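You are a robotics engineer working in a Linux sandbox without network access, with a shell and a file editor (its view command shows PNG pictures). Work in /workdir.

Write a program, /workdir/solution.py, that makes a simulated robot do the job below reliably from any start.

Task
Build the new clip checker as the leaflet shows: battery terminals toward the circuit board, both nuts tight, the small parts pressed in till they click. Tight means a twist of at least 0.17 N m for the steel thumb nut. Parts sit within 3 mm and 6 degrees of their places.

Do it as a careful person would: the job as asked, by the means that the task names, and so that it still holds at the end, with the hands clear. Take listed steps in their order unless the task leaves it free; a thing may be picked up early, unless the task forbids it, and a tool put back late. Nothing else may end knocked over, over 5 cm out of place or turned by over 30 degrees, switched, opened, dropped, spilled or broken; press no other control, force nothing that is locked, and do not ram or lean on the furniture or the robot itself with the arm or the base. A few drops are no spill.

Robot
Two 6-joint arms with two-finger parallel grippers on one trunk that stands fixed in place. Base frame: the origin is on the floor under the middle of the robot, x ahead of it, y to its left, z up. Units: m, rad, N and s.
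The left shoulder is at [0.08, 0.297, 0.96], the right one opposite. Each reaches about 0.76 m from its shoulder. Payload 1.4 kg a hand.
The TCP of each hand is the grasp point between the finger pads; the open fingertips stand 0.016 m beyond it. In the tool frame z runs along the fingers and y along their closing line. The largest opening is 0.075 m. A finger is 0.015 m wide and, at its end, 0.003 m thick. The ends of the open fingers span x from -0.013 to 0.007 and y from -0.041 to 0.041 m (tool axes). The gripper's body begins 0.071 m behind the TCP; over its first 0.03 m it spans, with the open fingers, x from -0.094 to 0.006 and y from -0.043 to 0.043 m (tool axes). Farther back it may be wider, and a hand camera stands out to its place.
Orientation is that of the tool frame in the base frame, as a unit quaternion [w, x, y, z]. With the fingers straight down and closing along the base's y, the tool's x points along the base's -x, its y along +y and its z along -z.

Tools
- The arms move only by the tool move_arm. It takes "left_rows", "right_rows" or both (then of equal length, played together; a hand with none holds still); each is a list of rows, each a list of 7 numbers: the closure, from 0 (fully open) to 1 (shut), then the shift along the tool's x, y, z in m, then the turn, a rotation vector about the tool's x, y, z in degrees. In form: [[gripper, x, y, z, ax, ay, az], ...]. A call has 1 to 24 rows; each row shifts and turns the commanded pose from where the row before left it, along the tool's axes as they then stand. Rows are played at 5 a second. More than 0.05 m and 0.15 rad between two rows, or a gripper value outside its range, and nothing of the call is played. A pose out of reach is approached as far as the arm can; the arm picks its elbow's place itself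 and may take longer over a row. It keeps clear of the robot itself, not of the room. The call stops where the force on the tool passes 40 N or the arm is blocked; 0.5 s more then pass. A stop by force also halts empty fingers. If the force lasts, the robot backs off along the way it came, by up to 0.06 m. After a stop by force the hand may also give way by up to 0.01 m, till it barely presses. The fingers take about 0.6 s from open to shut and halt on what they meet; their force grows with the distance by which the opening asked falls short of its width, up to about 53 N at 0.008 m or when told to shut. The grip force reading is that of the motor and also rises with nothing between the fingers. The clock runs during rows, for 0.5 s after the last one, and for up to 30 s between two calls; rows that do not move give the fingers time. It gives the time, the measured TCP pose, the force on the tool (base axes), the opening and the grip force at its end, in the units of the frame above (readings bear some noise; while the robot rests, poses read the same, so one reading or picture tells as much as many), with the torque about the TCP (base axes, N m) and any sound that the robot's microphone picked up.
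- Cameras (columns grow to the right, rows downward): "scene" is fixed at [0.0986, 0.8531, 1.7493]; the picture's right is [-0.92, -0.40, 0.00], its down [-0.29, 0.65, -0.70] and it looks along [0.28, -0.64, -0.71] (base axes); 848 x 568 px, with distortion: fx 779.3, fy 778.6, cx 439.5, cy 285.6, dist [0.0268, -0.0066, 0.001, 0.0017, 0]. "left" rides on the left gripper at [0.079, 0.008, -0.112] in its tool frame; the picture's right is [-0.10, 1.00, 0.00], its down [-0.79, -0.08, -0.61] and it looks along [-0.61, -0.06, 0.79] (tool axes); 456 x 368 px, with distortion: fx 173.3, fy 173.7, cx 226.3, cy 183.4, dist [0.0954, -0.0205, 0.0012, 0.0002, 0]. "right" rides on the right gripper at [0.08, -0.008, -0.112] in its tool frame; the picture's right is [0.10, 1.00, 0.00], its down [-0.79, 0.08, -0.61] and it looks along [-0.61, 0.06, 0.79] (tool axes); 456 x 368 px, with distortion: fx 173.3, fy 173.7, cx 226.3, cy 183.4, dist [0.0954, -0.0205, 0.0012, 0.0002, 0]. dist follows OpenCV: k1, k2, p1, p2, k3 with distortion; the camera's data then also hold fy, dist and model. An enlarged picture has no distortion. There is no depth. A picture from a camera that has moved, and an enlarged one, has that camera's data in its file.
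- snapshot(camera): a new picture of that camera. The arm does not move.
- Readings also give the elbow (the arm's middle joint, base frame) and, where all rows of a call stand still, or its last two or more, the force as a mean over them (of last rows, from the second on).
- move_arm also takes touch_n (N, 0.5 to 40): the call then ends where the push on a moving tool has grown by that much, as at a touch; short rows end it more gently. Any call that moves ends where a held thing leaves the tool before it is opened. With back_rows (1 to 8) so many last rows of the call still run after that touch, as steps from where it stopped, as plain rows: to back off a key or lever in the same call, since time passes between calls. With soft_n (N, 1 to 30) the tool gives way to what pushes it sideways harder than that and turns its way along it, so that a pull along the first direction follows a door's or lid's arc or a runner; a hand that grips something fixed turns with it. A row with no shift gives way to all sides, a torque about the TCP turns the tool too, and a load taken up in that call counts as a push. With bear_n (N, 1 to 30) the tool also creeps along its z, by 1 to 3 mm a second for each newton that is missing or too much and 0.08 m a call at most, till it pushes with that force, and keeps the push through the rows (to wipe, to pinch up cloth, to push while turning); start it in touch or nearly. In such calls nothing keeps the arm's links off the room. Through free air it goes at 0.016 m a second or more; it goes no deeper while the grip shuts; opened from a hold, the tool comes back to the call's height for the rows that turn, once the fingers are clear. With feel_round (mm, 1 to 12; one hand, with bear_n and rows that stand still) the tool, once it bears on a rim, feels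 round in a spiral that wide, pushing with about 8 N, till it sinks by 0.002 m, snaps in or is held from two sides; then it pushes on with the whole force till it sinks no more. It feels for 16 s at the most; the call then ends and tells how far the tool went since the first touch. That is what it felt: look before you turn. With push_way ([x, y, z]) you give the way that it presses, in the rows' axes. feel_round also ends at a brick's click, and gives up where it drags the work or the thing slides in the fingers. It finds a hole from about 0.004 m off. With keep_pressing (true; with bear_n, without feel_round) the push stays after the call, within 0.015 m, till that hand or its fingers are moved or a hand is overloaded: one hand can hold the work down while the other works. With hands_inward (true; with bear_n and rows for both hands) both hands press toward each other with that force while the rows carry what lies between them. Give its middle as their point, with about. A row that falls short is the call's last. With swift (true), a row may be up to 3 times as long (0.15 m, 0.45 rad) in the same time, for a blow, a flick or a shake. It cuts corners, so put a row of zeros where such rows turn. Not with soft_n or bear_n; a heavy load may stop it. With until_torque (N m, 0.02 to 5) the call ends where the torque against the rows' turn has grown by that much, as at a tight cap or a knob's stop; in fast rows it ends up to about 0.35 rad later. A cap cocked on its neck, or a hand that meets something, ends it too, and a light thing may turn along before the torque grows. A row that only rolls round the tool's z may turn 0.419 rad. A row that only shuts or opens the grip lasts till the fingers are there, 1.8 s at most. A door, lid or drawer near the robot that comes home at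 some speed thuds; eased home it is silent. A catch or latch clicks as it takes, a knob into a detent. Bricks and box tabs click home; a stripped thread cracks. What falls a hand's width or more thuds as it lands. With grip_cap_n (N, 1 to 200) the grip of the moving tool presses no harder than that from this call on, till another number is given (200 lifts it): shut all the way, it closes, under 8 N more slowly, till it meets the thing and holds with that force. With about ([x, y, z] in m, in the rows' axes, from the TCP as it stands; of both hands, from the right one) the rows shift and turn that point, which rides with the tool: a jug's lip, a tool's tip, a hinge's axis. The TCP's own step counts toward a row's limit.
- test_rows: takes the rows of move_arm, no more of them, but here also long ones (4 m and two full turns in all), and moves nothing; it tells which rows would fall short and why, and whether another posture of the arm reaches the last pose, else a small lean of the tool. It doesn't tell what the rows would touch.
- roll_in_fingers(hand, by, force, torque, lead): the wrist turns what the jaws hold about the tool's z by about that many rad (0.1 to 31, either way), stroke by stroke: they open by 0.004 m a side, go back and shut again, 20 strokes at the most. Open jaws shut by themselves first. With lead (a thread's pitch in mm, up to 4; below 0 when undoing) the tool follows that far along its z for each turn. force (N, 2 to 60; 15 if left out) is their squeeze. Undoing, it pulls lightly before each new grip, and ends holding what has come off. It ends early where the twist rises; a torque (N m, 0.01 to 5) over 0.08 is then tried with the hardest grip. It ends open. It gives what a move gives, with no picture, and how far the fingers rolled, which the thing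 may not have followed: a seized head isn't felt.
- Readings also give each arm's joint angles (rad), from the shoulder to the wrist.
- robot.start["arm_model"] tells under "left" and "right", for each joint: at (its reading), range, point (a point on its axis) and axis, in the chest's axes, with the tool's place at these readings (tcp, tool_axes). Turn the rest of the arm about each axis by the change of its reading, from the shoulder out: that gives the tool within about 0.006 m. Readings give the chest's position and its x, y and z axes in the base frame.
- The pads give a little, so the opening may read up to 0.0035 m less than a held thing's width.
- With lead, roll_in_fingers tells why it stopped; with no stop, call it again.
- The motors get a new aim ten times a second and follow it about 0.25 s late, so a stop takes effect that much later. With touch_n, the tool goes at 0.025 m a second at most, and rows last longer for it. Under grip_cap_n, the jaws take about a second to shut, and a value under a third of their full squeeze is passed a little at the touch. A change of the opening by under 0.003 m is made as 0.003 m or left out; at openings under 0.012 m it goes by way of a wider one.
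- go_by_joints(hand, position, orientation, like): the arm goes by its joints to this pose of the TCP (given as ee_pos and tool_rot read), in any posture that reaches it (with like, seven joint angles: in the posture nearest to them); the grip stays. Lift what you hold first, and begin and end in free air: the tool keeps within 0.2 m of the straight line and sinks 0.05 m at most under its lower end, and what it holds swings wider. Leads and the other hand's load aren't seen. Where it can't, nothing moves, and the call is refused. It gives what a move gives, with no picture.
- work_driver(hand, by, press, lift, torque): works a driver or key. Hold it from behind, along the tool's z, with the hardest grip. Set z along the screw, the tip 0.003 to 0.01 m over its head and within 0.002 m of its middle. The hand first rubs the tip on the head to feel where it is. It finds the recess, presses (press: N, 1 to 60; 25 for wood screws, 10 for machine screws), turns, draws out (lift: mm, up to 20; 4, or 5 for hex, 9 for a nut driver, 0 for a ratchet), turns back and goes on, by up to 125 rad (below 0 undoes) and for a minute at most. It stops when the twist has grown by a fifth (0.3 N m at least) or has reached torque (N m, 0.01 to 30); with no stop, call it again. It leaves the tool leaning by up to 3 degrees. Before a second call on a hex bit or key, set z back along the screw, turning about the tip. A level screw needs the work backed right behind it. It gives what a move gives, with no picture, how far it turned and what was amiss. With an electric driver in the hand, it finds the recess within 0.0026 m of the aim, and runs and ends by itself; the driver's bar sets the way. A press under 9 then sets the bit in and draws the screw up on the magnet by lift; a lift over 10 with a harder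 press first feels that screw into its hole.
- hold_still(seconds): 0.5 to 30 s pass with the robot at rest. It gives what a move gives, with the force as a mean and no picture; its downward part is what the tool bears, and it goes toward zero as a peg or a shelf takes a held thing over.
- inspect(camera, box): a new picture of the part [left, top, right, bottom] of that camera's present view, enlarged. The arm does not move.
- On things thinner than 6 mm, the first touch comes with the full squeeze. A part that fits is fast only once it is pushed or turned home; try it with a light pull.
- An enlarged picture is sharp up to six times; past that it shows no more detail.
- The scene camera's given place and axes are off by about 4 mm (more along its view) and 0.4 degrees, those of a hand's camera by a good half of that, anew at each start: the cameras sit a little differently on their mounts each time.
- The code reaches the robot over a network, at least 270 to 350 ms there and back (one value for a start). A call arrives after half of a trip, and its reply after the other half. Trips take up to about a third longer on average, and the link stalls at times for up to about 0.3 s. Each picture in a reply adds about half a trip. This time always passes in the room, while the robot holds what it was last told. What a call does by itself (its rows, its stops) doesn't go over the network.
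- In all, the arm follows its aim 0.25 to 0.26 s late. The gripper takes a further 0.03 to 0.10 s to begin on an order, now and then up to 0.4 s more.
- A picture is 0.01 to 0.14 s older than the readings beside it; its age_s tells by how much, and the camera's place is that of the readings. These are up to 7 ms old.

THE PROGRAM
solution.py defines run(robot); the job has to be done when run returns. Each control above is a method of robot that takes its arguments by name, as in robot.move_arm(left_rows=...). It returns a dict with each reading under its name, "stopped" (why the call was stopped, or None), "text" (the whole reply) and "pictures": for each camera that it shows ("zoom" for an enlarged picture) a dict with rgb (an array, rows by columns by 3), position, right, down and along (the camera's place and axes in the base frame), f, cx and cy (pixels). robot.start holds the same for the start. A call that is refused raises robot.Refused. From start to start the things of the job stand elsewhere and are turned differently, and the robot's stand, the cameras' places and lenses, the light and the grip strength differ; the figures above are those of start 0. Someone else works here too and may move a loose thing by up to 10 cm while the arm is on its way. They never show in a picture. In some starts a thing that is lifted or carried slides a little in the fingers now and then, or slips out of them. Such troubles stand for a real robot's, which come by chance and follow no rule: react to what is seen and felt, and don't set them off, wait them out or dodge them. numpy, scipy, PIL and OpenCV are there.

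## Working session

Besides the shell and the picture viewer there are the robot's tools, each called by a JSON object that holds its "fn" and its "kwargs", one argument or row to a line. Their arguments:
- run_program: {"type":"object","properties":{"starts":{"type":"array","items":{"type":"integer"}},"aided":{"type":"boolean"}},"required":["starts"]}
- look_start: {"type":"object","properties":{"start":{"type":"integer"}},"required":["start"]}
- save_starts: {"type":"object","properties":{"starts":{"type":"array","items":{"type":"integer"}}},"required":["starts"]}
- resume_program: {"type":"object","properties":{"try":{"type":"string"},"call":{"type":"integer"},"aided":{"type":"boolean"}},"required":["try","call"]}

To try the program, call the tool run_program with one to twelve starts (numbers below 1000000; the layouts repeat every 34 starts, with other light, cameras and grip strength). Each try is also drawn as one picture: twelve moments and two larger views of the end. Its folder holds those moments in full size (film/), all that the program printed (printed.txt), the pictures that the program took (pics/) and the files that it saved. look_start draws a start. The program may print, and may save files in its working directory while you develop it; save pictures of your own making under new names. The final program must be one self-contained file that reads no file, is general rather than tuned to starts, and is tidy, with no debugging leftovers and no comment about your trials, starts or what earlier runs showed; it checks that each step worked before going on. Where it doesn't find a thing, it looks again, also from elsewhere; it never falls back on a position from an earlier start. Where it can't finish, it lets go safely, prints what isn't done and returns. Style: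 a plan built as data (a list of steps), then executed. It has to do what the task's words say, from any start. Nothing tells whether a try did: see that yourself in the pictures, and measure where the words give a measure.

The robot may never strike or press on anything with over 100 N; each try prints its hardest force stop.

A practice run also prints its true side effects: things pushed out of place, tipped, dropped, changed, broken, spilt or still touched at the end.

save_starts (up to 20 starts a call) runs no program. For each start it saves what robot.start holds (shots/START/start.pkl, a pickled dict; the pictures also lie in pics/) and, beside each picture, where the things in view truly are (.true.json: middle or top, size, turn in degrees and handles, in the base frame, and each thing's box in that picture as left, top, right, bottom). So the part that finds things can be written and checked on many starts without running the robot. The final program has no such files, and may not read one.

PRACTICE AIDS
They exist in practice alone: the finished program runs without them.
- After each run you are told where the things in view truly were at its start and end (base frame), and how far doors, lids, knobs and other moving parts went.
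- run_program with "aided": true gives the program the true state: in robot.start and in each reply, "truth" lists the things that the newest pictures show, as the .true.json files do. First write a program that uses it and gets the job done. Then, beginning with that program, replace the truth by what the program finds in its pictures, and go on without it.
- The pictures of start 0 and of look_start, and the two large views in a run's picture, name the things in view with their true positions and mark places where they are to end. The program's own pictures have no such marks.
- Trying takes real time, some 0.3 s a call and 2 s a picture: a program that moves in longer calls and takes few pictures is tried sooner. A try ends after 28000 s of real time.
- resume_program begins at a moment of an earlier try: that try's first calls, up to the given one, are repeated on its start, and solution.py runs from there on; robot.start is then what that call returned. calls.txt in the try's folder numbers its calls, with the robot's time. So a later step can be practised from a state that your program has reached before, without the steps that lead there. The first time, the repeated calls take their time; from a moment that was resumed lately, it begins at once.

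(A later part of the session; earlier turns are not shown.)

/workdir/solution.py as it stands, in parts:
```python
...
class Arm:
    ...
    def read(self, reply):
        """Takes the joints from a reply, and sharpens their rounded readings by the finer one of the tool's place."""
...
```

```bash
cd /workdir; ls runs/038_start39 | head -20; head -c 900 runs/038_start39/calls.txt; echo; df -h /workdir | tail -1; python3 - <<'E'
import ast,symtable,builtins,re,glob
s=open('/workdir/solution.py').read()
t=symtable.symtable(s,'s','exec'); top={x.get_name() for x in t.get_symbols() if x.is_assigned() or x.is_imported() or x.is_namespace()}
def walk(t):
    for x in t.get_symbols():
        if x.is_global() and x.is_referenced() and x.get_name() not in top and not hasattr(builtins,x.get_name()): print('undefined',x.get_name(),t.get_name())
    for c in t.get_children(): walk(c)
walk(t)
dev=[l for f in sorted(glob.glob('/workdir/dev/src/*')) for l in open(f) if l.rstrip().endswith('# dev')]
print(len(dev)); print(''.join(l[:150].rstrip()+'\n' for l in dev if not l.strip().startswith('trace')))
E
```

```text
calls.txt
film
film.png
fits
log.txt
pics
printed.txt
seen
solution.py
state
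1 1.9 s go_by_joints
2 4.0 s go_by_joints
3 6.0 s go_by_joints
4 6.4 s inspect
5 13.6 s move_arm
6 14.0 s inspect
7 14.6 s inspect
8 20.1 s move_arm
9 20.4 s inspect
10 25.5 s move_arm
11 25.8 s inspect
12 30.7 s move_arm
13 31.0 s inspect
14 35.7 s move_arm
15 36.0 s inspect
16 41.4 s move_arm
17 41.7 s inspect
18 48.0 s move_arm
19 48.3 s inspect
20 53.3 s move_arm
21 53.6 s inspect
22 60.1 s move_arm
23 60.5 s inspect
24 65.2 s move_arm
25 65.5 s inspect
26 69.8 s move_arm
27 70.2 s inspect
28 80.2 s move_arm
29 85.3 s move_arm
30 85.6 s inspect
31 86.2 s inspect
32 90.2 s move_arm
33 90.6 s inspect
34 95.1 s move_arm
35 95.5 s inspect
36 100.4 s move_arm
37 100.7 s inspect
38 105.2 s move_arm
39 105.6 s inspect
40 111.3 s move_arm
41 111.6 s inspect
42 118.2 s move_arm
43 120.8 s move_arm
44 121.1 s inspect
45 126.9 s move_arm
46 127.2 s inspect
47 131.9 s move_arm
48 132.2 s inspect
/dev/vda        252G   14G   68G  17% /
31
        self.residual = misses(x)[:6 * len(q)].reshape(-1, 6) * deviation(0.5, 0.15)  # dev
        self.cost = (costs + onward)[p, a, g]  # dev
        self.parts = np.array([costs[p, a, g], self.flaws[g], self.finish[a, g] - self.flaws[g], swivels[p]])  # dev
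        self.cost = cost  # dev
```

{"fn": "run_program", "kwargs": {
  "starts": [20,21,22,23,24,25]
}}

```text
start 20: the program ran to its end; ended at 10346 s after 4416 calls; force stops 0; side effects: none; picture: runs/039_start20/film.png
truly, at the start (base frame, m): ballast block middle [0.352, 0.114, 0.758], turned -100.0 degrees; block battery middle [0.507, -0.083, 0.758], turned -95.0 degrees; circuit board middle [0.547, -0.008, 0.759], turned -90.0 degrees; checker panel middle [0.543, 0.331, 0.757], turned 98.0 degrees; plug-in relay middle [0.324, 0.281, 0.759], turned 83.0 degrees; buzzer middle [0.465, 0.026, 0.758], turned -145.0 degrees; test nest middle [0.413, -0.035, 0.761], turned 27.0 degrees; rocker unit middle [0.412, 0.296, 0.759], turned -36.0 degrees; test key top middle [0.295, -0.078, 0.748], turned -52.0 degrees; orange lamp lens middle [0.402, 0.018, 0.757], turned -40.0 degrees; green lamp lens middle [0.626, 0.124, 0.747], turned 175.0 degrees; red lamp lens middle [0.47, -0.077, 0.757], turned 52.0 degrees; steel thumb nut middle [0.298, 0.373, 0.749], turned -146.0 degrees; steel thumb nut middle [0.601, 0.054, 0.757], turned -173.0 degrees; folded blue t-shirt middle [0.447, -0.249, 0.77], turned -89.0 degrees; folded green t-shirt middle [0.453, -0.243, 0.75], turned -91.0 degrees
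truly, at the end (base frame, m): ballast block middle [0.533, 0.164, 0.762], turned -90.0 degrees; block battery middle [0.481, 0.164, 0.762], turned -90.0 degrees; circuit board middle [0.507, 0.099, 0.769], turned -90.0 degrees; checker panel middle [0.508, 0.129, 0.795], turned -90.0 degrees; plug-in relay middle [0.528, 0.085, 0.771], turned -90.0 degrees; buzzer middle [0.493, 0.085, 0.77], turned -175.0 degrees; test nest middle [0.526, 0.154, 0.804], turned -91.0 degrees; rocker unit middle [0.471, 0.164, 0.801], turned -90.0 degrees; test key top middle [0.465, 0.11, 0.801], turned 38.0 degrees; orange lamp lens middle [0.402, 0.018, 0.757], turned -40.0 degrees; green lamp lens middle [0.626, 0.124, 0.747], turned 175.0 degrees; red lamp lens middle [0.492, 0.107, 0.801], turned -25.0 degrees; steel thumb nut middle [0.519, 0.06, 0.799], turned 65.0 degrees; steel thumb nut middle [0.52, 0.2, 0.799], turned 92.0 degrees; folded blue t-shirt middle [0.447, -0.249, 0.77], turned -89.0 degrees; folded green t-shirt middle [0.453, -0.243, 0.75], turned -91.0 degrees
truly, parts that move: sample box right lid wing turns from 90 (shut) to 0 (open) degrees: 0 at the start, 0 to 0 on the way, 0 at the end; sample box lid flap turns from 90 (shut) to 0 (open) degrees: 0 at the start, 0 to 0 on the way, 0 at the end
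ens: there is no way to bring the green lens to its place
green lens: there is no way to bring the green lens to its place
green lens: there is no way to bring the green lens to its place
green lens: there is no way to bring the green lens to its place
green lens: there is no way to bring the green lens to its place
green lens: there is no way to bring the green lens to its place
green lens: there is no way to bring the green lens to its place
green lens: there is no way to bring the green lens to its place
green lens: there is no way to bring the green lens to its place
green lens: there is no way to bring the green lens to its place
green lens: there is no way to bring the green lens to its place
green lens: there is no way to bring the green lens to its place
green lens: there is no way to bring the green lens to its place
green lens: there is no way to bring the green lens to its place
green lens: there is no way to bring the green lens to its place
green lens: there is no way to bring the green lens to its place
green lens: there is no way to bring the green lens to its place
green lens: there is no way to bring the green lens to its place
green lens: there is no way to bring the green lens to its place
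green lens: there is no way to bring the green lens to its place
green lens: there is no way to bring the green lens to its place
green lens: there is no way to bring the green lens to its place
green lens: there is no way to bring the green lens to its place
green lens: there is no way to bring the green lens to its place
green lens: there is no way to bring the green lens to its place
green lens: there is no way to bring the green lens to its place
green lens: there is no way to bring the green lens to its place
green lens: there is no way to bring the green lens to its place
green lens: there is no way to bring the green lens to its place
green lens: there is no way to bring the green lens to its place
green lens: there is no way to bring the green lens to its place
green lens: there is no way to bring the green lens to its place
green lens: there is no way to bring the green lens to its place
green lens: there is no way to bring the green lens to its place
green lens: there is no way to bring the green lens to its place
green lens: there is no way to bring the green lens to its place
green lens: there is no way to bring the green lens to its place
Stopped, because the green lens does not get fixed in its place. Not fitted: green lens, orange lens.

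start 21: the program ran to its end; ended at 9615 s after 5183 calls; force stops 1, the hardest at 40 N; side effects: none; picture: runs/039_start21/film.png
truly, at the start (base frame, m): ballast block middle [0.632, 0.115, 0.752], turned 89.0 degrees; block battery middle [0.414, -0.089, 0.758], turned 30.0 degrees; circuit board middle [0.462, -0.17, 0.759], turned 93.0 degrees; checker panel middle [0.497, 0.216, 0.757], turned 76.0 degrees; plug-in relay middle [0.335, -0.057, 0.759], turned -1.0 degrees; buzzer middle [0.296, -0.147, 0.748], turned 53.0 degrees; test nest middle [0.328, 0.087, 0.761], turned 119.0 degrees; rocker unit middle [0.563, -0.13, 0.759], turned -67.0 degrees; test key top middle [0.372, 0.15, 0.758], turned 58.0 degrees; orange lamp lens middle [0.314, -0.192, 0.757], turned -60.0 degrees; green lamp lens middle [0.279, 0.047, 0.747], turned -59.0 degrees; red lamp lens middle [0.349, -0.212, 0.757], turned 133.0 degrees; steel thumb nut middle [0.348, -0.001, 0.757], turned 148.0 degrees; steel thumb nut middle [0.295, 0.292, 0.747], turned -64.0 degrees; assembly board middle [0.462, 0.03, 0.751], turned -90.0 degrees; checker case middle [0.507, 0.03, 0.777], turned -90.0 degrees
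truly, at the end (base frame, m): ballast block middle [0.532, 0.064, 0.762], turned -90.0 degrees; block battery middle [0.48, 0.064, 0.762], turned -90.0 degrees; circuit board middle [0.507, -0.001, 0.769], turned -90.0 degrees; checker panel middle [0.508, 0.029, 0.795], turned -90.0 degrees; plug-in relay middle [0.528, -0.015, 0.771], turned -90.0 degrees; buzzer middle [0.493, -0.015, 0.77], turned 81.0 degrees; test nest middle [0.526, 0.054, 0.804], turned -90.0 degrees; rocker unit middle [0.471, 0.064, 0.801], turned -90.0 degrees; test key top middle [0.465, 0.01, 0.801], turned 46.0 degrees; orange lamp lens middle [0.548, 0.007, 0.801], turned 145.0 degrees; green lamp lens middle [0.52, 0.007, 0.801], turned -30.0 degrees; red lamp lens middle [0.492, 0.007, 0.801], turned -111.0 degrees; steel thumb nut middle [0.519, 0.1, 0.799], turned 14.0 degrees; steel thumb nut middle [0.519, -0.04, 0.799], turned 180.0 degrees; assembly board middle [0.463, 0.03, 0.751], turned -90.0 degrees; checker case middle [0.507, 0.03, 0.777], turned -90.0 degrees
truly, parts that move: sample box right lid wing turns from 90 (shut) to 0 (open) degrees: 0 at the start, 0 to 0 on the way, 0 at the end; sample box lid flap turns from 90 (shut) to 0 (open) degrees: 0 at the start, 0 to 0 on the way, 0 at the end
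buzzer: the buzzer does not show where it was put
buzzer: the fingers do not get round the buzzer
buzzer: the fingers do not get round the buzzer
buzzer: there is no way to bring the buzzer to its place
buzzer: the buzzer is not held as planned
buzzer: the buzzer does not go into its place
buzzer: the buzzer does not go into its place
buzzer: the buzzer does not go into its place
buzzer: the right arm was stopped: stopped in row 1 (right hand): the held thing left the tool; the commanded pose is now the measured one
nut: the nut does not go into its place
nut: the nut does not go into its place
red lens: the red lens does not go into its place
red lens: something lies where the red lens was to be put down
orange lens: the fingers do not get round the orange lens
orange lens: the fingers do not get round the orange lens
The clip checker is built.

start 22: the program ran to its end; ended at 3075 s after 1535 calls; force stops 0; side effects: none; picture: runs/039_start22/film.png
truly, at the start (base frame, m): ballast block middle [0.324, 0.04, 0.758], turned 115.0 degrees; block battery middle [0.244, 0.045, 0.754], turned 158.0 degrees; circuit board middle [0.577, 0.044, 0.756], turned 6.0 degrees; checker panel middle [0.472, 0.313, 0.757], turned 0.0 degrees; plug-in relay middle [0.545, -0.145, 0.749], turned -4.0 degrees; buzzer middle [0.29, -0.078, 0.758], turned 89.0 degrees; test nest middle [0.348, 0.235, 0.761], turned -22.0 degrees; rocker unit middle [0.367, -0.045, 0.759], turned -5.0 degrees; test key top middle [0.284, 0.2, 0.758], turned 165.0 degrees; orange lamp lens middle [0.268, -0.016, 0.757], turned 53.0 degrees; green lamp lens middle [0.479, -0.072, 0.757], turned -35.0 degrees; red lamp lens middle [0.242, -0.071, 0.749], turned -166.0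 degrees; steel thumb nut middle [0.553, 0.21, 0.757], turned -93.0 degrees; steel thumb nut middle [0.247, 0.135, 0.752], turned -93.0 degrees; folded blue t-shirt middle [0.397, -0.249, 0.77], turned -89.0 degrees; folded green t-shirt middle [0.403, -0.244, 0.75], turned -91.0 degrees
truly, at the end (base frame, m): ballast block middle [0.483, 0.164, 0.762], turned 89.0 degrees; block battery middle [0.431, 0.164, 0.762], turned -90.0 degrees; checker panel middle [0.458, 0.131, 0.795], turned -90.0 degrees; plug-in relay middle [0.479, 0.085, 0.771], turned -92.0 degrees; buzzer middle [0.444, 0.085, 0.77], turned 156.0 degrees; test nest middle [0.476, 0.156, 0.804], turned -90.0 degrees; rocker unit middle [0.421, 0.166, 0.801], turned -89.0 degrees; test key top middle [0.415, 0.112, 0.801], turned 171.0 degrees; orange lamp lens middle [0.498, 0.108, 0.801], turned -161.0 degrees; green lamp lens middle [0.47, 0.109, 0.801], turned -111.0 degrees; red lamp lens middle [0.442, 0.109, 0.801], turned -12.0 degrees; steel thumb nut middle [0.47, 0.2, 0.799], turned 177.0 degrees; steel thumb nut middle [0.469, 0.06, 0.799], turned 89.0 degrees; folded blue t-shirt middle [0.397, -0.249, 0.77], turned -89.0 degrees; folded green t-shirt middle [0.403, -0.244, 0.75], turned -91.0 degrees; assembly board middle [0.412, 0.13, 0.751], turned -90.0 degrees
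truly, parts that move: sample box lid flap turns from 90 (shut) to 0 (open) degrees: 0 at the start, 0 to 0 on the way, 0 at the end
red lens: the fingers do not get round the red lens
The clip checker is built.

start 23: the program ran to its end; ended at 4218 s after 2169 calls; force stops 0; side effects: none; picture: runs/039_start23/film.png
truly, at the start (base frame, m): ballast block middle [0.295, -0.119, 0.754], turned 146.0 degrees; block battery middle [0.508, -0.09, 0.758], turned 86.0 degrees; circuit board middle [0.631, -0.076, 0.757], turned -97.0 degrees; checker panel middle [0.522, 0.213, 0.757], turned 0.0 degrees; plug-in relay middle [0.291, 0.035, 0.747], turned -155.0 degrees; buzzer middle [0.595, -0.213, 0.758], turned -46.0 degrees; test nest middle [0.409, -0.034, 0.761], turned 130.0 degrees; rocker unit middle [0.333, 0.094, 0.759], turned -179.0 degrees; test key top middle [0.453, -0.085, 0.758], turned 34.0 degrees; orange lamp lens middle [0.528, -0.187, 0.757], turned 23.0 degrees; green lamp lens middle [0.607, 0.038, 0.757], turned 115.0 degrees; red lamp lens middle [0.377, 0.115, 0.757], turned 81.0 degrees; steel thumb nut middle [0.326, 0.265, 0.757], turned -144.0 degrees; steel thumb nut middle [0.631, 0.107, 0.747], turned -107.0 degrees; assembly board middle [0.462, 0.03, 0.751], turned -90.0 degrees; folded blue t-shirt middle [0.447, -0.349, 0.77], turned -89.0 degrees
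truly, at the end (base frame, m): ballast block middle [0.533, 0.064, 0.762], turned 90.0 degrees; block battery middle [0.481, 0.062, 0.762], turned -90.0 degrees; checker panel middle [0.509, 0.029, 0.795], turned -90.0 degrees; plug-in relay middle [0.529, -0.016, 0.771], turned -90.0 degrees; buzzer middle [0.494, -0.016, 0.77], turned -18.0 degrees; test nest middle [0.527, 0.054, 0.804], turned 90.0 degrees; rocker unit middle [0.472, 0.064, 0.801], turned 90.0 degrees; test key top middle [0.466, 0.01, 0.801], turned 38.0 degrees; orange lamp lens middle [0.549, 0.007, 0.801], turned -67.0 degrees; green lamp lens middle [0.521, 0.007, 0.801], turned 94.0 degrees; red lamp lens middle [0.493, 0.007, 0.801], turned 43.0 degrees; steel thumb nut middle [0.52, -0.041, 0.799], turned -55.0 degrees; steel thumb nut middle [0.52, 0.099, 0.799], turned -176.0 degrees; assembly board middle [0.463, 0.03, 0.751], turned -90.0 degrees; folded blue t-shirt middle [0.447, -0.349, 0.77], turned -89.0 degrees; checker case middle [0.508, 0.029, 0.777], turned -90.0 degrees
truly, parts that move: sample box lid flap turns from 90 (shut) to 0 (open) degrees: 0 at the start, 0 to 0 on the way, 0 at the end
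relay: the relay is not where it was
nut: the nut does not go into its place
nut: the nut does not go into its place
nut: the nut does not go into its place
The clip checker is built.

start 24: the program ran to its end; ended at 3745 s after 1930 calls; force stops 0; side effects: none; picture: runs/039_start24/film.png
truly, at the start (base frame, m): ballast block middle [0.607, -0.142, 0.758], turned 90.0 degrees; block battery middle [0.507, -0.133, 0.758], turned -95.0 degrees; circuit board middle [0.547, -0.058, 0.759], turned -90.0 degrees; checker panel middle [0.597, 0.272, 0.757], turned 32.0 degrees; plug-in relay middle [0.344, -0.03, 0.759], turned -68.0 degrees; buzzer middle [0.297, 0.004, 0.748], turned 116.0 degrees; test nest middle [0.298, 0.255, 0.757], turned -179.0 degrees; test key top middle [0.313, 0.3, 0.758], turned -162.0 degrees; orange lamp lens middle [0.394, -0.106, 0.757], turned -67.0 degrees; green lamp lens middle [0.282, 0.23, 0.747], turned -108.0 degrees; red lamp lens middle [0.283, 0.079, 0.747], turned -125.0 degrees; steel thumb nut middle [0.394, 0.345, 0.752], turned -175.0 degrees; steel thumb nut middle [0.324, -0.097, 0.757], turned 171.0 degrees; folded blue t-shirt middle [0.447, -0.299, 0.77], turned -89.0 degrees; folded green t-shirt middle [0.453, -0.293, 0.75], turned -91.0 degrees; assembly board middle [0.462, 0.08, 0.751], turned -90.0 degrees
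truly, at the end (base frame, m): ballast block middle [0.533, 0.114, 0.762], turned 90.0 degrees; block battery middle [0.481, 0.114, 0.762], turned -90.0 degrees; circuit board middle [0.508, 0.049, 0.769], turned -90.0 degrees; checker panel middle [0.509, 0.079, 0.795], turned -90.0 degrees; plug-in relay middle [0.529, 0.035, 0.771], turned 90.0 degrees; buzzer middle [0.494, 0.035, 0.77], turned -17.0 degrees; test nest middle [0.527, 0.104, 0.804], turned -90.0 degrees; rocker unit middle [0.472, 0.114, 0.801], turned -92.0 degrees; test key top middle [0.466, 0.06, 0.801], turned -97.0 degrees; orange lamp lens middle [0.549, 0.057, 0.801], turned -126.0 degrees; green lamp lens middle [0.521, 0.057, 0.801], turned 152.0 degrees; red lamp lens middle [0.493, 0.057, 0.801], turned 135.0 degrees; steel thumb nut middle [0.52, 0.15, 0.799], turned -82.0 degrees; steel thumb nut middle [0.52, 0.01, 0.799], turned -158.0 degrees; folded blue t-shirt middle [0.447, -0.299, 0.77], turned -89.0 degrees; folded green t-shirt middle [0.453, -0.293, 0.75], turned -91.0 degrees
truly, parts that move: sample box right lid wing turns from 90 (shut) to 0 (open) degrees: 0 at the start, 0 to 0 on the way, 0 at the end; sample box lid flap turns from 90 (shut) to 0 (open) degrees: 0 at the start, 0 to 0 on the way, 0 at the end
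nut: the nut is not where it was
green lens: the green lens is not held as planned
orange lens: the orange lens is not held as planned
The clip checker is built.

start 25: the program did not end by itself; ended at 10634 s after 4484 calls; force stops 0; side effects: green lens is still touched; picture: runs/039_start25/film.png
truly, at the start (base frame, m): ballast block middle [0.405, -0.26, 0.758], turned -91.0 degrees; block battery middle [0.663, -0.145, 0.758], turned 11.0 degrees; circuit board middle [0.538, -0.224, 0.759], turned -121.0 degrees; checker panel middle [0.572, 0.113, 0.757], turned 0.0 degrees; plug-in relay middle [0.453, -0.285, 0.759], turned 87.0 degrees; buzzer middle [0.685, -0.194, 0.748], turned 90.0 degrees; test nest middle [0.363, -0.168, 0.761], turned 124.0 degrees; rocker unit middle [0.379, -0.112, 0.759], turned 178.0 degrees; test key top middle [0.459, 0.106, 0.758], turned 88.0 degrees; orange lamp lens middle [0.344, -0.232, 0.747], turned -173.0 degrees; green lamp lens middle [0.402, 0.137, 0.757], turned 24.0 degrees; red lamp lens middle [0.419, 0.067, 0.757], turned -22.0 degrees; steel thumb nut middle [0.444, 0.195, 0.752], turned 177.0 degrees; steel thumb nut middle [0.342, -0.031, 0.747], turned 126.0 degrees; sample box right lid wing middle [0.402, 0.583, 0.741], turned to 0.0 degrees (shut 90.0, open 0.0); sample box lid flap middle [0.502, 0.491, 0.741], turned to 0.0 degrees (shut 90.0, open 0.0)
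truly, at the end (base frame, m): block battery middle [0.535, -0.036, 0.762], turned -90.0 degrees; circuit board middle [0.562, -0.1, 0.769], turned -90.0 degrees; checker panel middle [0.562, -0.069, 0.795], turned -90.0 degrees; buzzer middle [0.548, -0.114, 0.77], turned 26.0 degrees; test nest middle [0.58, -0.044, 0.804], turned 90.0 degrees; rocker unit middle [0.525, -0.034, 0.801], turned 90.0 degrees; test key top middle [0.519, -0.088, 0.801], turned 14.0 degrees; orange lamp lens middle [0.344, -0.232, 0.747], turned -173.0 degrees; green lamp lens middle [0.427, -0.07, 0.794], turned -153.0 degrees; red lamp lens middle [0.546, -0.091, 0.801], turned 156.0 degrees; steel thumb nut middle [0.574, -0.139, 0.799], turned 135.0 degrees; steel thumb nut middle [0.574, 0.001, 0.799], turned 17.0 degrees; assembly board middle [0.516, -0.069, 0.751], turned -90.0 degrees; checker case middle [0.562, -0.069, 0.777], turned -90.0 degrees; sample box right lid wing middle [0.402, 0.583, 0.741], turned to 0.0 degrees (shut 90.0, open 0.0); sample box right back ear middle [0.392, 0.687, 0.741], turned to 0.0 degrees (shut 90.0, open 0.0)
truly, parts that move: sample box right lid wing turns from 90 (shut) to 0 (open) degrees: 0 at the start, 0 to 0 on the way, 0 at the end; sample box lid flap turns from 90 (shut) to 0 (open) degrees: 0 at the start, 0 to 0 on the way, 0 at the end; sample box right back ear turns from 90 (shut) to 0 (open) degrees: 0 at the start, 0 to 0 on the way, 0 at the end
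ballast: the ballast does not go into its place
buzzer: the fingers do not get round the buzzer
buzzer: the fingers do not get round the buzzer
nut: the nut does not go into its place
nut: the nut does not go into its place
```

```bash
cd /workdir/runs; for s in 20 21 22 23 24 25; do echo "== $s"; ls -la --time-style=full-iso 039_start$s | head -12; ls 039_start$s/pics | wc -l; tail -2 039_start$s/calls.txt; done; sort 039_start20/printed.txt | uniq -c; ps aux | head -20
```

```text
== 20
total 1820
drwxr-xr-x   4 agent agent    4096 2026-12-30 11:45:48.255633592 +0000 .
drwxr-xr-x 123 agent agent    4096 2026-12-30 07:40:22.855012499 +0000 ..
-rw-r--r--   1 agent agent   98610 1970-01-01 00:00:00.000000000 +0000 calls.txt
drwxr-xr-x   2 agent agent    4096 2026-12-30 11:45:47.935633578 +0000 film
-rw-r--r--   1 agent agent 1501059 1970-01-01 00:00:00.000000000 +0000 film.png
drwxr-xr-x   2 agent agent  118784 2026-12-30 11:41:34.888771366 +0000 pics
-rw-r--r--   1 agent agent    4002 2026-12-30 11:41:52.851623663 +0000 printed.txt
-rw-r--r--   1 agent agent  117940 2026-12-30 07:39:51.695364061 +0000 solution.py
3060
4415 10344.3 s go_by_joints
4416 10345.8 s go_by_joints
== 21
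total 1688
drwxr-xr-x   4 agent agent    4096 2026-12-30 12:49:29.115794749 +0000 .
drwxr-xr-x 123 agent agent    4096 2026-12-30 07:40:22.855012499 +0000 ..
-rw-r--r--   1 agent agent  116893 1970-01-01 00:00:00.000000000 +0000 calls.txt
drwxr-xr-x   2 agent agent    4096 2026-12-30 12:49:28.735794733 +0000 film
-rw-r--r--   1 agent agent 1401104 1970-01-01 00:00:00.000000000 +0000 film.png
drwxr-xr-x   2 agent agent   65536 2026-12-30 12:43:13.504371890 +0000 pics
-rw-r--r--   1 agent agent     858 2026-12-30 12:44:58.919783353 +0000 printed.txt
-rw-r--r--   1 agent agent  117940 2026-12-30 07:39:54.652134596 +0000 solution.py
1604
5182 9613.0 s go_by_joints
5183 9615.2 s go_by_joints
== 22
total 1544
drwxr-xr-x   4 agent agent    4096 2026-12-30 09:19:00.115262079 +0000 .
drwxr-xr-x 123 agent agent    4096 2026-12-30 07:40:22.855012499 +0000 ..
-rw-r--r--   1 agent agent   33466 1970-01-01 00:00:00.000000000 +0000 calls.txt
drwxr-xr-x   2 agent agent    4096 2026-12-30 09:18:59.583262057 +0000 film
-rw-r--r--   1 agent agent 1381054 1970-01-01 00:00:00.000000000 +0000 film.png
drwxr-xr-x   2 agent agent   20480 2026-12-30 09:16:27.293327493 +0000 pics
-rw-r--r--   1 agent agent      79 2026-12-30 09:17:42.251258795 +0000 printed.txt
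-rw-r--r--   1 agent agent  117940 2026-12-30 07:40:21.212977194 +0000 solution.py
548
1534 3073.2 s go_by_joints
1535 3074.7 s go_by_joints
== 23
total 1616
drwxr-xr-x   4 agent agent    4096 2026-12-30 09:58:04.023360941 +0000 .
drwxr-xr-x 123 agent agent    4096 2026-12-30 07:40:22.855012499 +0000 ..
-rw-r--r--   1 agent agent   48003 1970-01-01 00:00:00.000000000 +0000 calls.txt
drwxr-xr-x   2 agent agent    4096 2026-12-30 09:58:03.827360933 +0000 film
-rw-r--r--   1 agent agent 1439844 1970-01-01 00:00:00.000000000 +0000 film.png
drwxr-xr-x   2 agent agent   24576 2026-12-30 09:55:45.711942014 +0000 pics
-rw-r--r--   1 agent agent     184 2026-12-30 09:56:29.615356959 +0000 printed.txt
-rw-r--r--   1 agent agent  117940 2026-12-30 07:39:54.726560789 +0000 solution.py
668
2168 4216.5 s go_by_joints
2169 4217.9 s go_by_joints
== 24
total 1536
drwxr-xr-x   4 agent agent    4096 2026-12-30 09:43:21.283323709 +0000 .
drwxr-xr-x 123 agent agent    4096 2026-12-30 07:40:22.855012499 +0000 ..
-rw-r--r--   1 agent agent   42473 1970-01-01 00:00:00.000000000 +0000 calls.txt
drwxr-xr-x   2 agent agent    4096 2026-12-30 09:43:21.163323704 +0000 film
-rw-r--r--   1 agent agent 1367963 1970-01-01 00:00:00.000000000 +0000 film.png
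drwxr-xr-x   2 agent agent   20480 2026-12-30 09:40:53.563517320 +0000 pics
-rw-r--r--   1 agent agent     162 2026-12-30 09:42:10.803320736 +0000 printed.txt
-rw-r--r--   1 agent agent  117940 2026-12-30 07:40:22.862550533 +0000 solution.py
652
1929 3743.1 s go_by_joints
1930 3744.5 s go_by_joints
== 25
total 1700
drwxr-xr-x   4 agent agent    4096 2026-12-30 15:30:29.104202191 +0000 .
drwxr-xr-x 123 agent agent    4096 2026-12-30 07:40:22.855012499 +0000 ..
-rw-r--r--   1 agent agent  101296 1970-01-01 00:00:00.000000000 +0000 calls.txt
drwxr-xr-x   2 agent agent    4096 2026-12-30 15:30:28.640202172 +0000 film
-rw-r--r--   1 agent agent 1442048 1970-01-01 00:00:00.000000000 +0000 film.png
drwxr-xr-x   2 agent agent   53248 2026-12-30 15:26:19.687536209 +0000 pics
-rw-r--r--   1 agent agent     224 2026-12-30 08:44:31.606526928 +0000 printed.txt
-rw-r--r--   1 agent agent  117940 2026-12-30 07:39:54.916725365 +0000 solution.py
1278
4483 10630.7 s move_arm
4484 10633.7 s move_arm
      1 Stopped, because the green lens does not get fixed in its place. Not fitted: green lens, orange lens.
     60 green lens: there is no way to bring the green lens to its place
USER       PID %CPU %MEM    VSZ   RSS TTY      STAT START   TIME COMMAND
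root         1  0.4  0.3  67384 15488 ?        S<Ll Dec29   8:59 /process_api --firecracker-init --addr 0.0.0.0:2024 --max-ws-buffer-size 32768 --block-local-connections --log-vsock-port 5002 --control-vsock-port 5001 --listen-vsock-port 2024 --tcp-readiness-only --auth-required
root         2  0.0  0.0      0     0 ?        S    Dec29   0:00 [kthreadd]
root         3  0.0  0.0      0     0 ?        S    Dec29   0:00 [pool_workqueue_release]
root         4  0.0  0.0      0     0 ?        I<   Dec29   0:00 [kworker/R-rcu_gp]
root         5  0.0  0.0      0     0 ?        I<   Dec29   0:00 [kworker/R-sync_wq]
root         6  0.0  0.0      0     0 ?        I<   Dec29   0:00 [kworker/R-kvfree_rcu_reclaim]
root         7  0.0  0.0      0     0 ?        I<   Dec29   0:00 [kworker/R-slub_flushwq]
root         8  0.0  0.0      0     0 ?        I<   Dec29   0:00 [kworker/R-netns]
root        10  0.0  0.0      0     0 ?        I<   Dec29   0:00 [kworker/0:0H-kblockd]
root        13  0.0  0.0      0     0 ?        I<   Dec29   0:00 [kworker/R-mm_percpu_wq]
root        14  0.0  0.0      0     0 ?        S    Dec29   0:00 [ksoftirqd/0]
root        15  0.0  0.0      0     0 ?        I    Dec29   0:13 [rcu_preempt]
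root        16  0.0  0.0      0     0 ?        S    Dec29   0:00 [rcu_exp_par_gp_kthread_worker/0]
root        17  0.0  0.0      0     0 ?        S    Dec29   0:00 [rcu_exp_gp_kthread_worker]
root        18  0.0  0.0      0     0 ?        S    Dec29   0:00 [migration/0]
root        19  0.0  0.0      0     0 ?        I<   Dec29   0:00 [kworker/R-vmap_drain]
root        20  0.0  0.0      0     0 ?        I<   Dec29   0:00 [kworker/R-vmap_drain_helpers]
root        21  0.0  0.0      0     0 ?        S    Dec29   0:00 [cpuhp/0]
root        22  0.0  0.0      0     0 ?        S    Dec29   0:00 [cpuhp/1]
```

View /workdir/runs/039_start25/film.png

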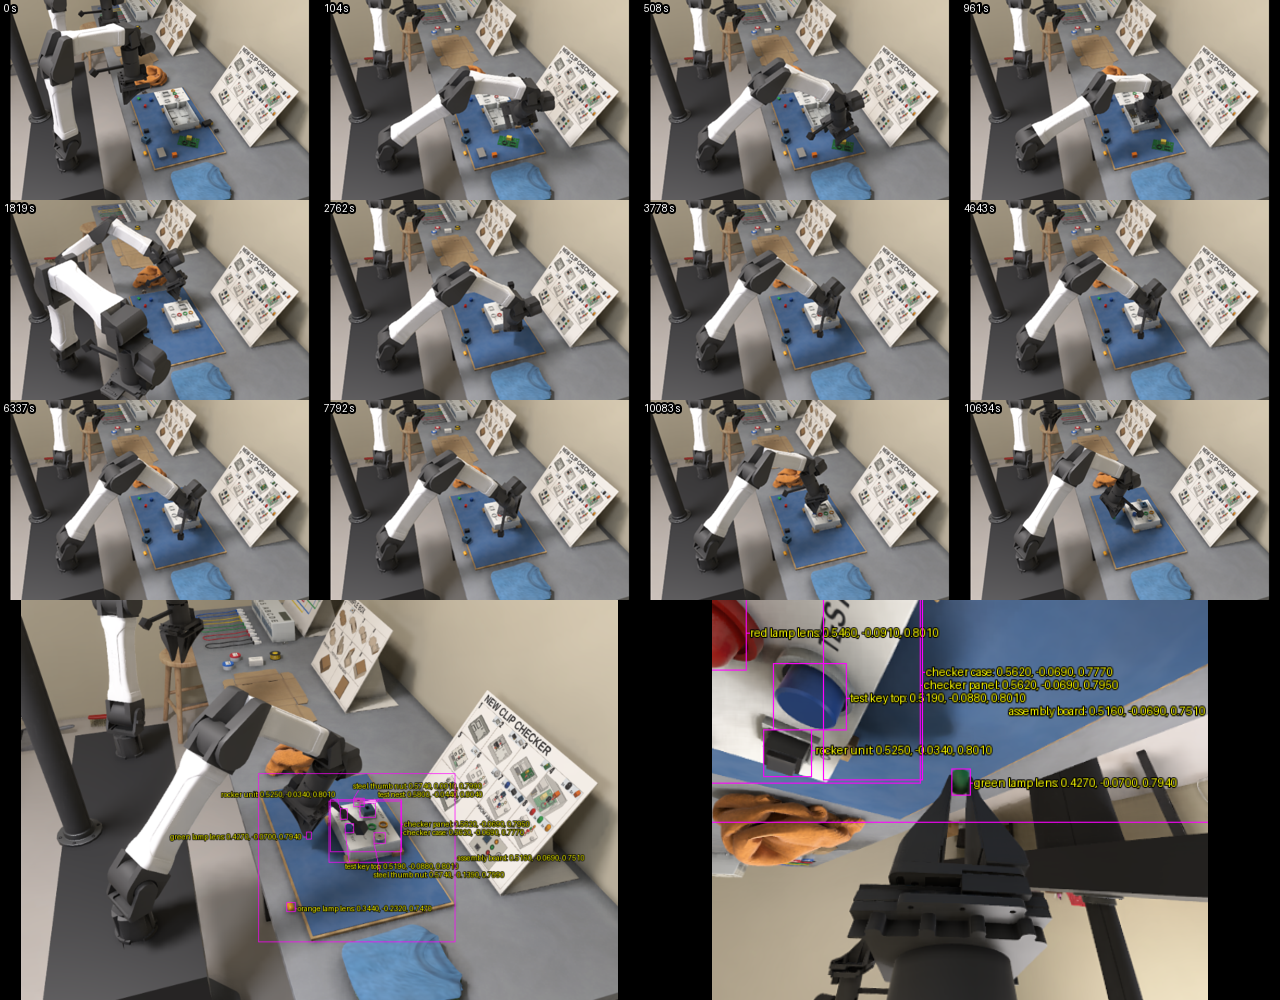

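View /workdir/runs/039_start20/film.png

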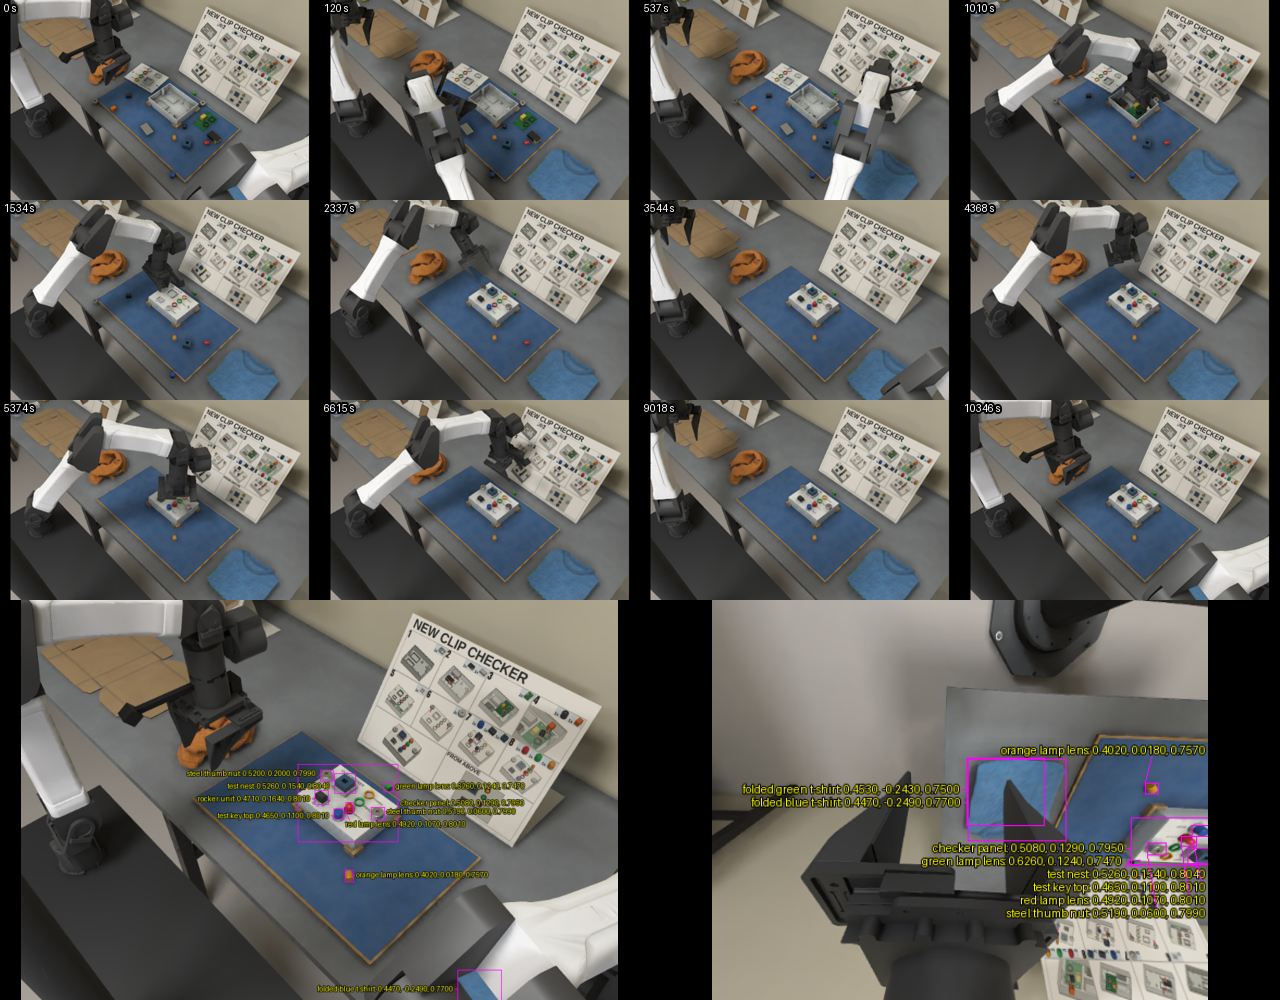

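```bash
cd /workdir/runs/039_start25; ls pics | sed -n '1,6p;600,606p'; python3 - <<'E'
import os,glob,time
L=[l.split() for l in open('calls.txt')]
fs=sorted(glob.glob('pics/*.png'),key=os.path.getmtime)
ins=[l for l in L if l[3]=='inspect']
print(len(fs),len(ins))
for k in range(0,len(fs),22): 
    j=min(max(k-3,0),len(ins)-1); print(os.path.basename(fs[k]),time.strftime('%H:%M',time.gmtime(os.path.getmtime(fs[k]))),ins[j][:2],end=' | ')
E
cat pics/$(ls pics | grep json | sed -n 300p) | head -c 600
```

```text
000_left.json
000_left.png
000_right.json
000_right.png
000_scene.json
000_scene.png
2751_zoom.png
2759_zoom.json
2759_zoom.png
2768_zoom.json
2768_zoom.png
2777_zoom.json
2777_zoom.png
639 636
1779_zoom.png 00:00 ['4', '5.7'] | 087_zoom.png 00:00 ['43', '114.8'] | 2390_zoom.png 00:00 ['90', '225.7'] | 2635_zoom.png 00:00 ['143', '400.7'] | 2913_zoom.png 00:00 ['231', '624.1'] | 1082_zoom.png 00:00 ['374', '841.5'] | 757_zoom.png 00:00 ['535', '1122.8'] | 1399_zoom.png 00:00 ['665', '1408.5'] | 4361_zoom.png 00:00 ['855', '1735.3'] | 2049_zoom.png 00:00 ['1021', '1970.6'] | 2018_zoom.png 00:00 ['1216', '2264.9'] | 092_zoom.png 00:00 ['1380', '2734.5'] | 1533_zoom.png 00:00 ['1562', '3075.4'] | 2001_zoom.png 00:00 ['1749', '3567.0'] | 3492_zoom.png 00:00 ['1930', '4057.3'] | 2814_zoom.png 00:00 ['2112', '4547.9'] | 2193_zoom.png 00:00 ['2299', '5048.1'] | 4049_zoom.png 00:00 ['2468', '5516.7'] | 115_zoom.png 00:00 ['2646', '5992.8'] | 4141_zoom.png 00:00 ['2809', '6451.8'] | 2587_zoom.png 00:00 ['2970', '6898.0'] | 117_zoom.png 00:00 ['3150', '7374.2'] | 1144_zoom.png 00:00 ['3323', '7826.5'] | 3724_zoom.png 00:00 ['3497', '8321.8'] | 4180_zoom.png 00:00 ['3675', '8802.4'] | 667_zoom.png 00:00 ['3859', '9291.4'] | 2561_zoom.png 00:00 ['3999', '9600.8'] | 4008_zoom.png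 00:00 ['4145', '10029.9'] | 2349_zoom.png 00:00 ['4267', '10251.4'] | 2714_zoom.png 00:00 ['4478', '10620.1'] | {"position": [0.5775, -0.2767, 0.8385], "right": [-0.9993, -0.0118, -0.0359], "down": [-0.0371, 0.1394, 0.9896], "along": [-0.0067, 0.9902, -0.1398], "f": 1045.3, "cx": 206.0, "cy": 349.7, "age_s": 0.114}
```

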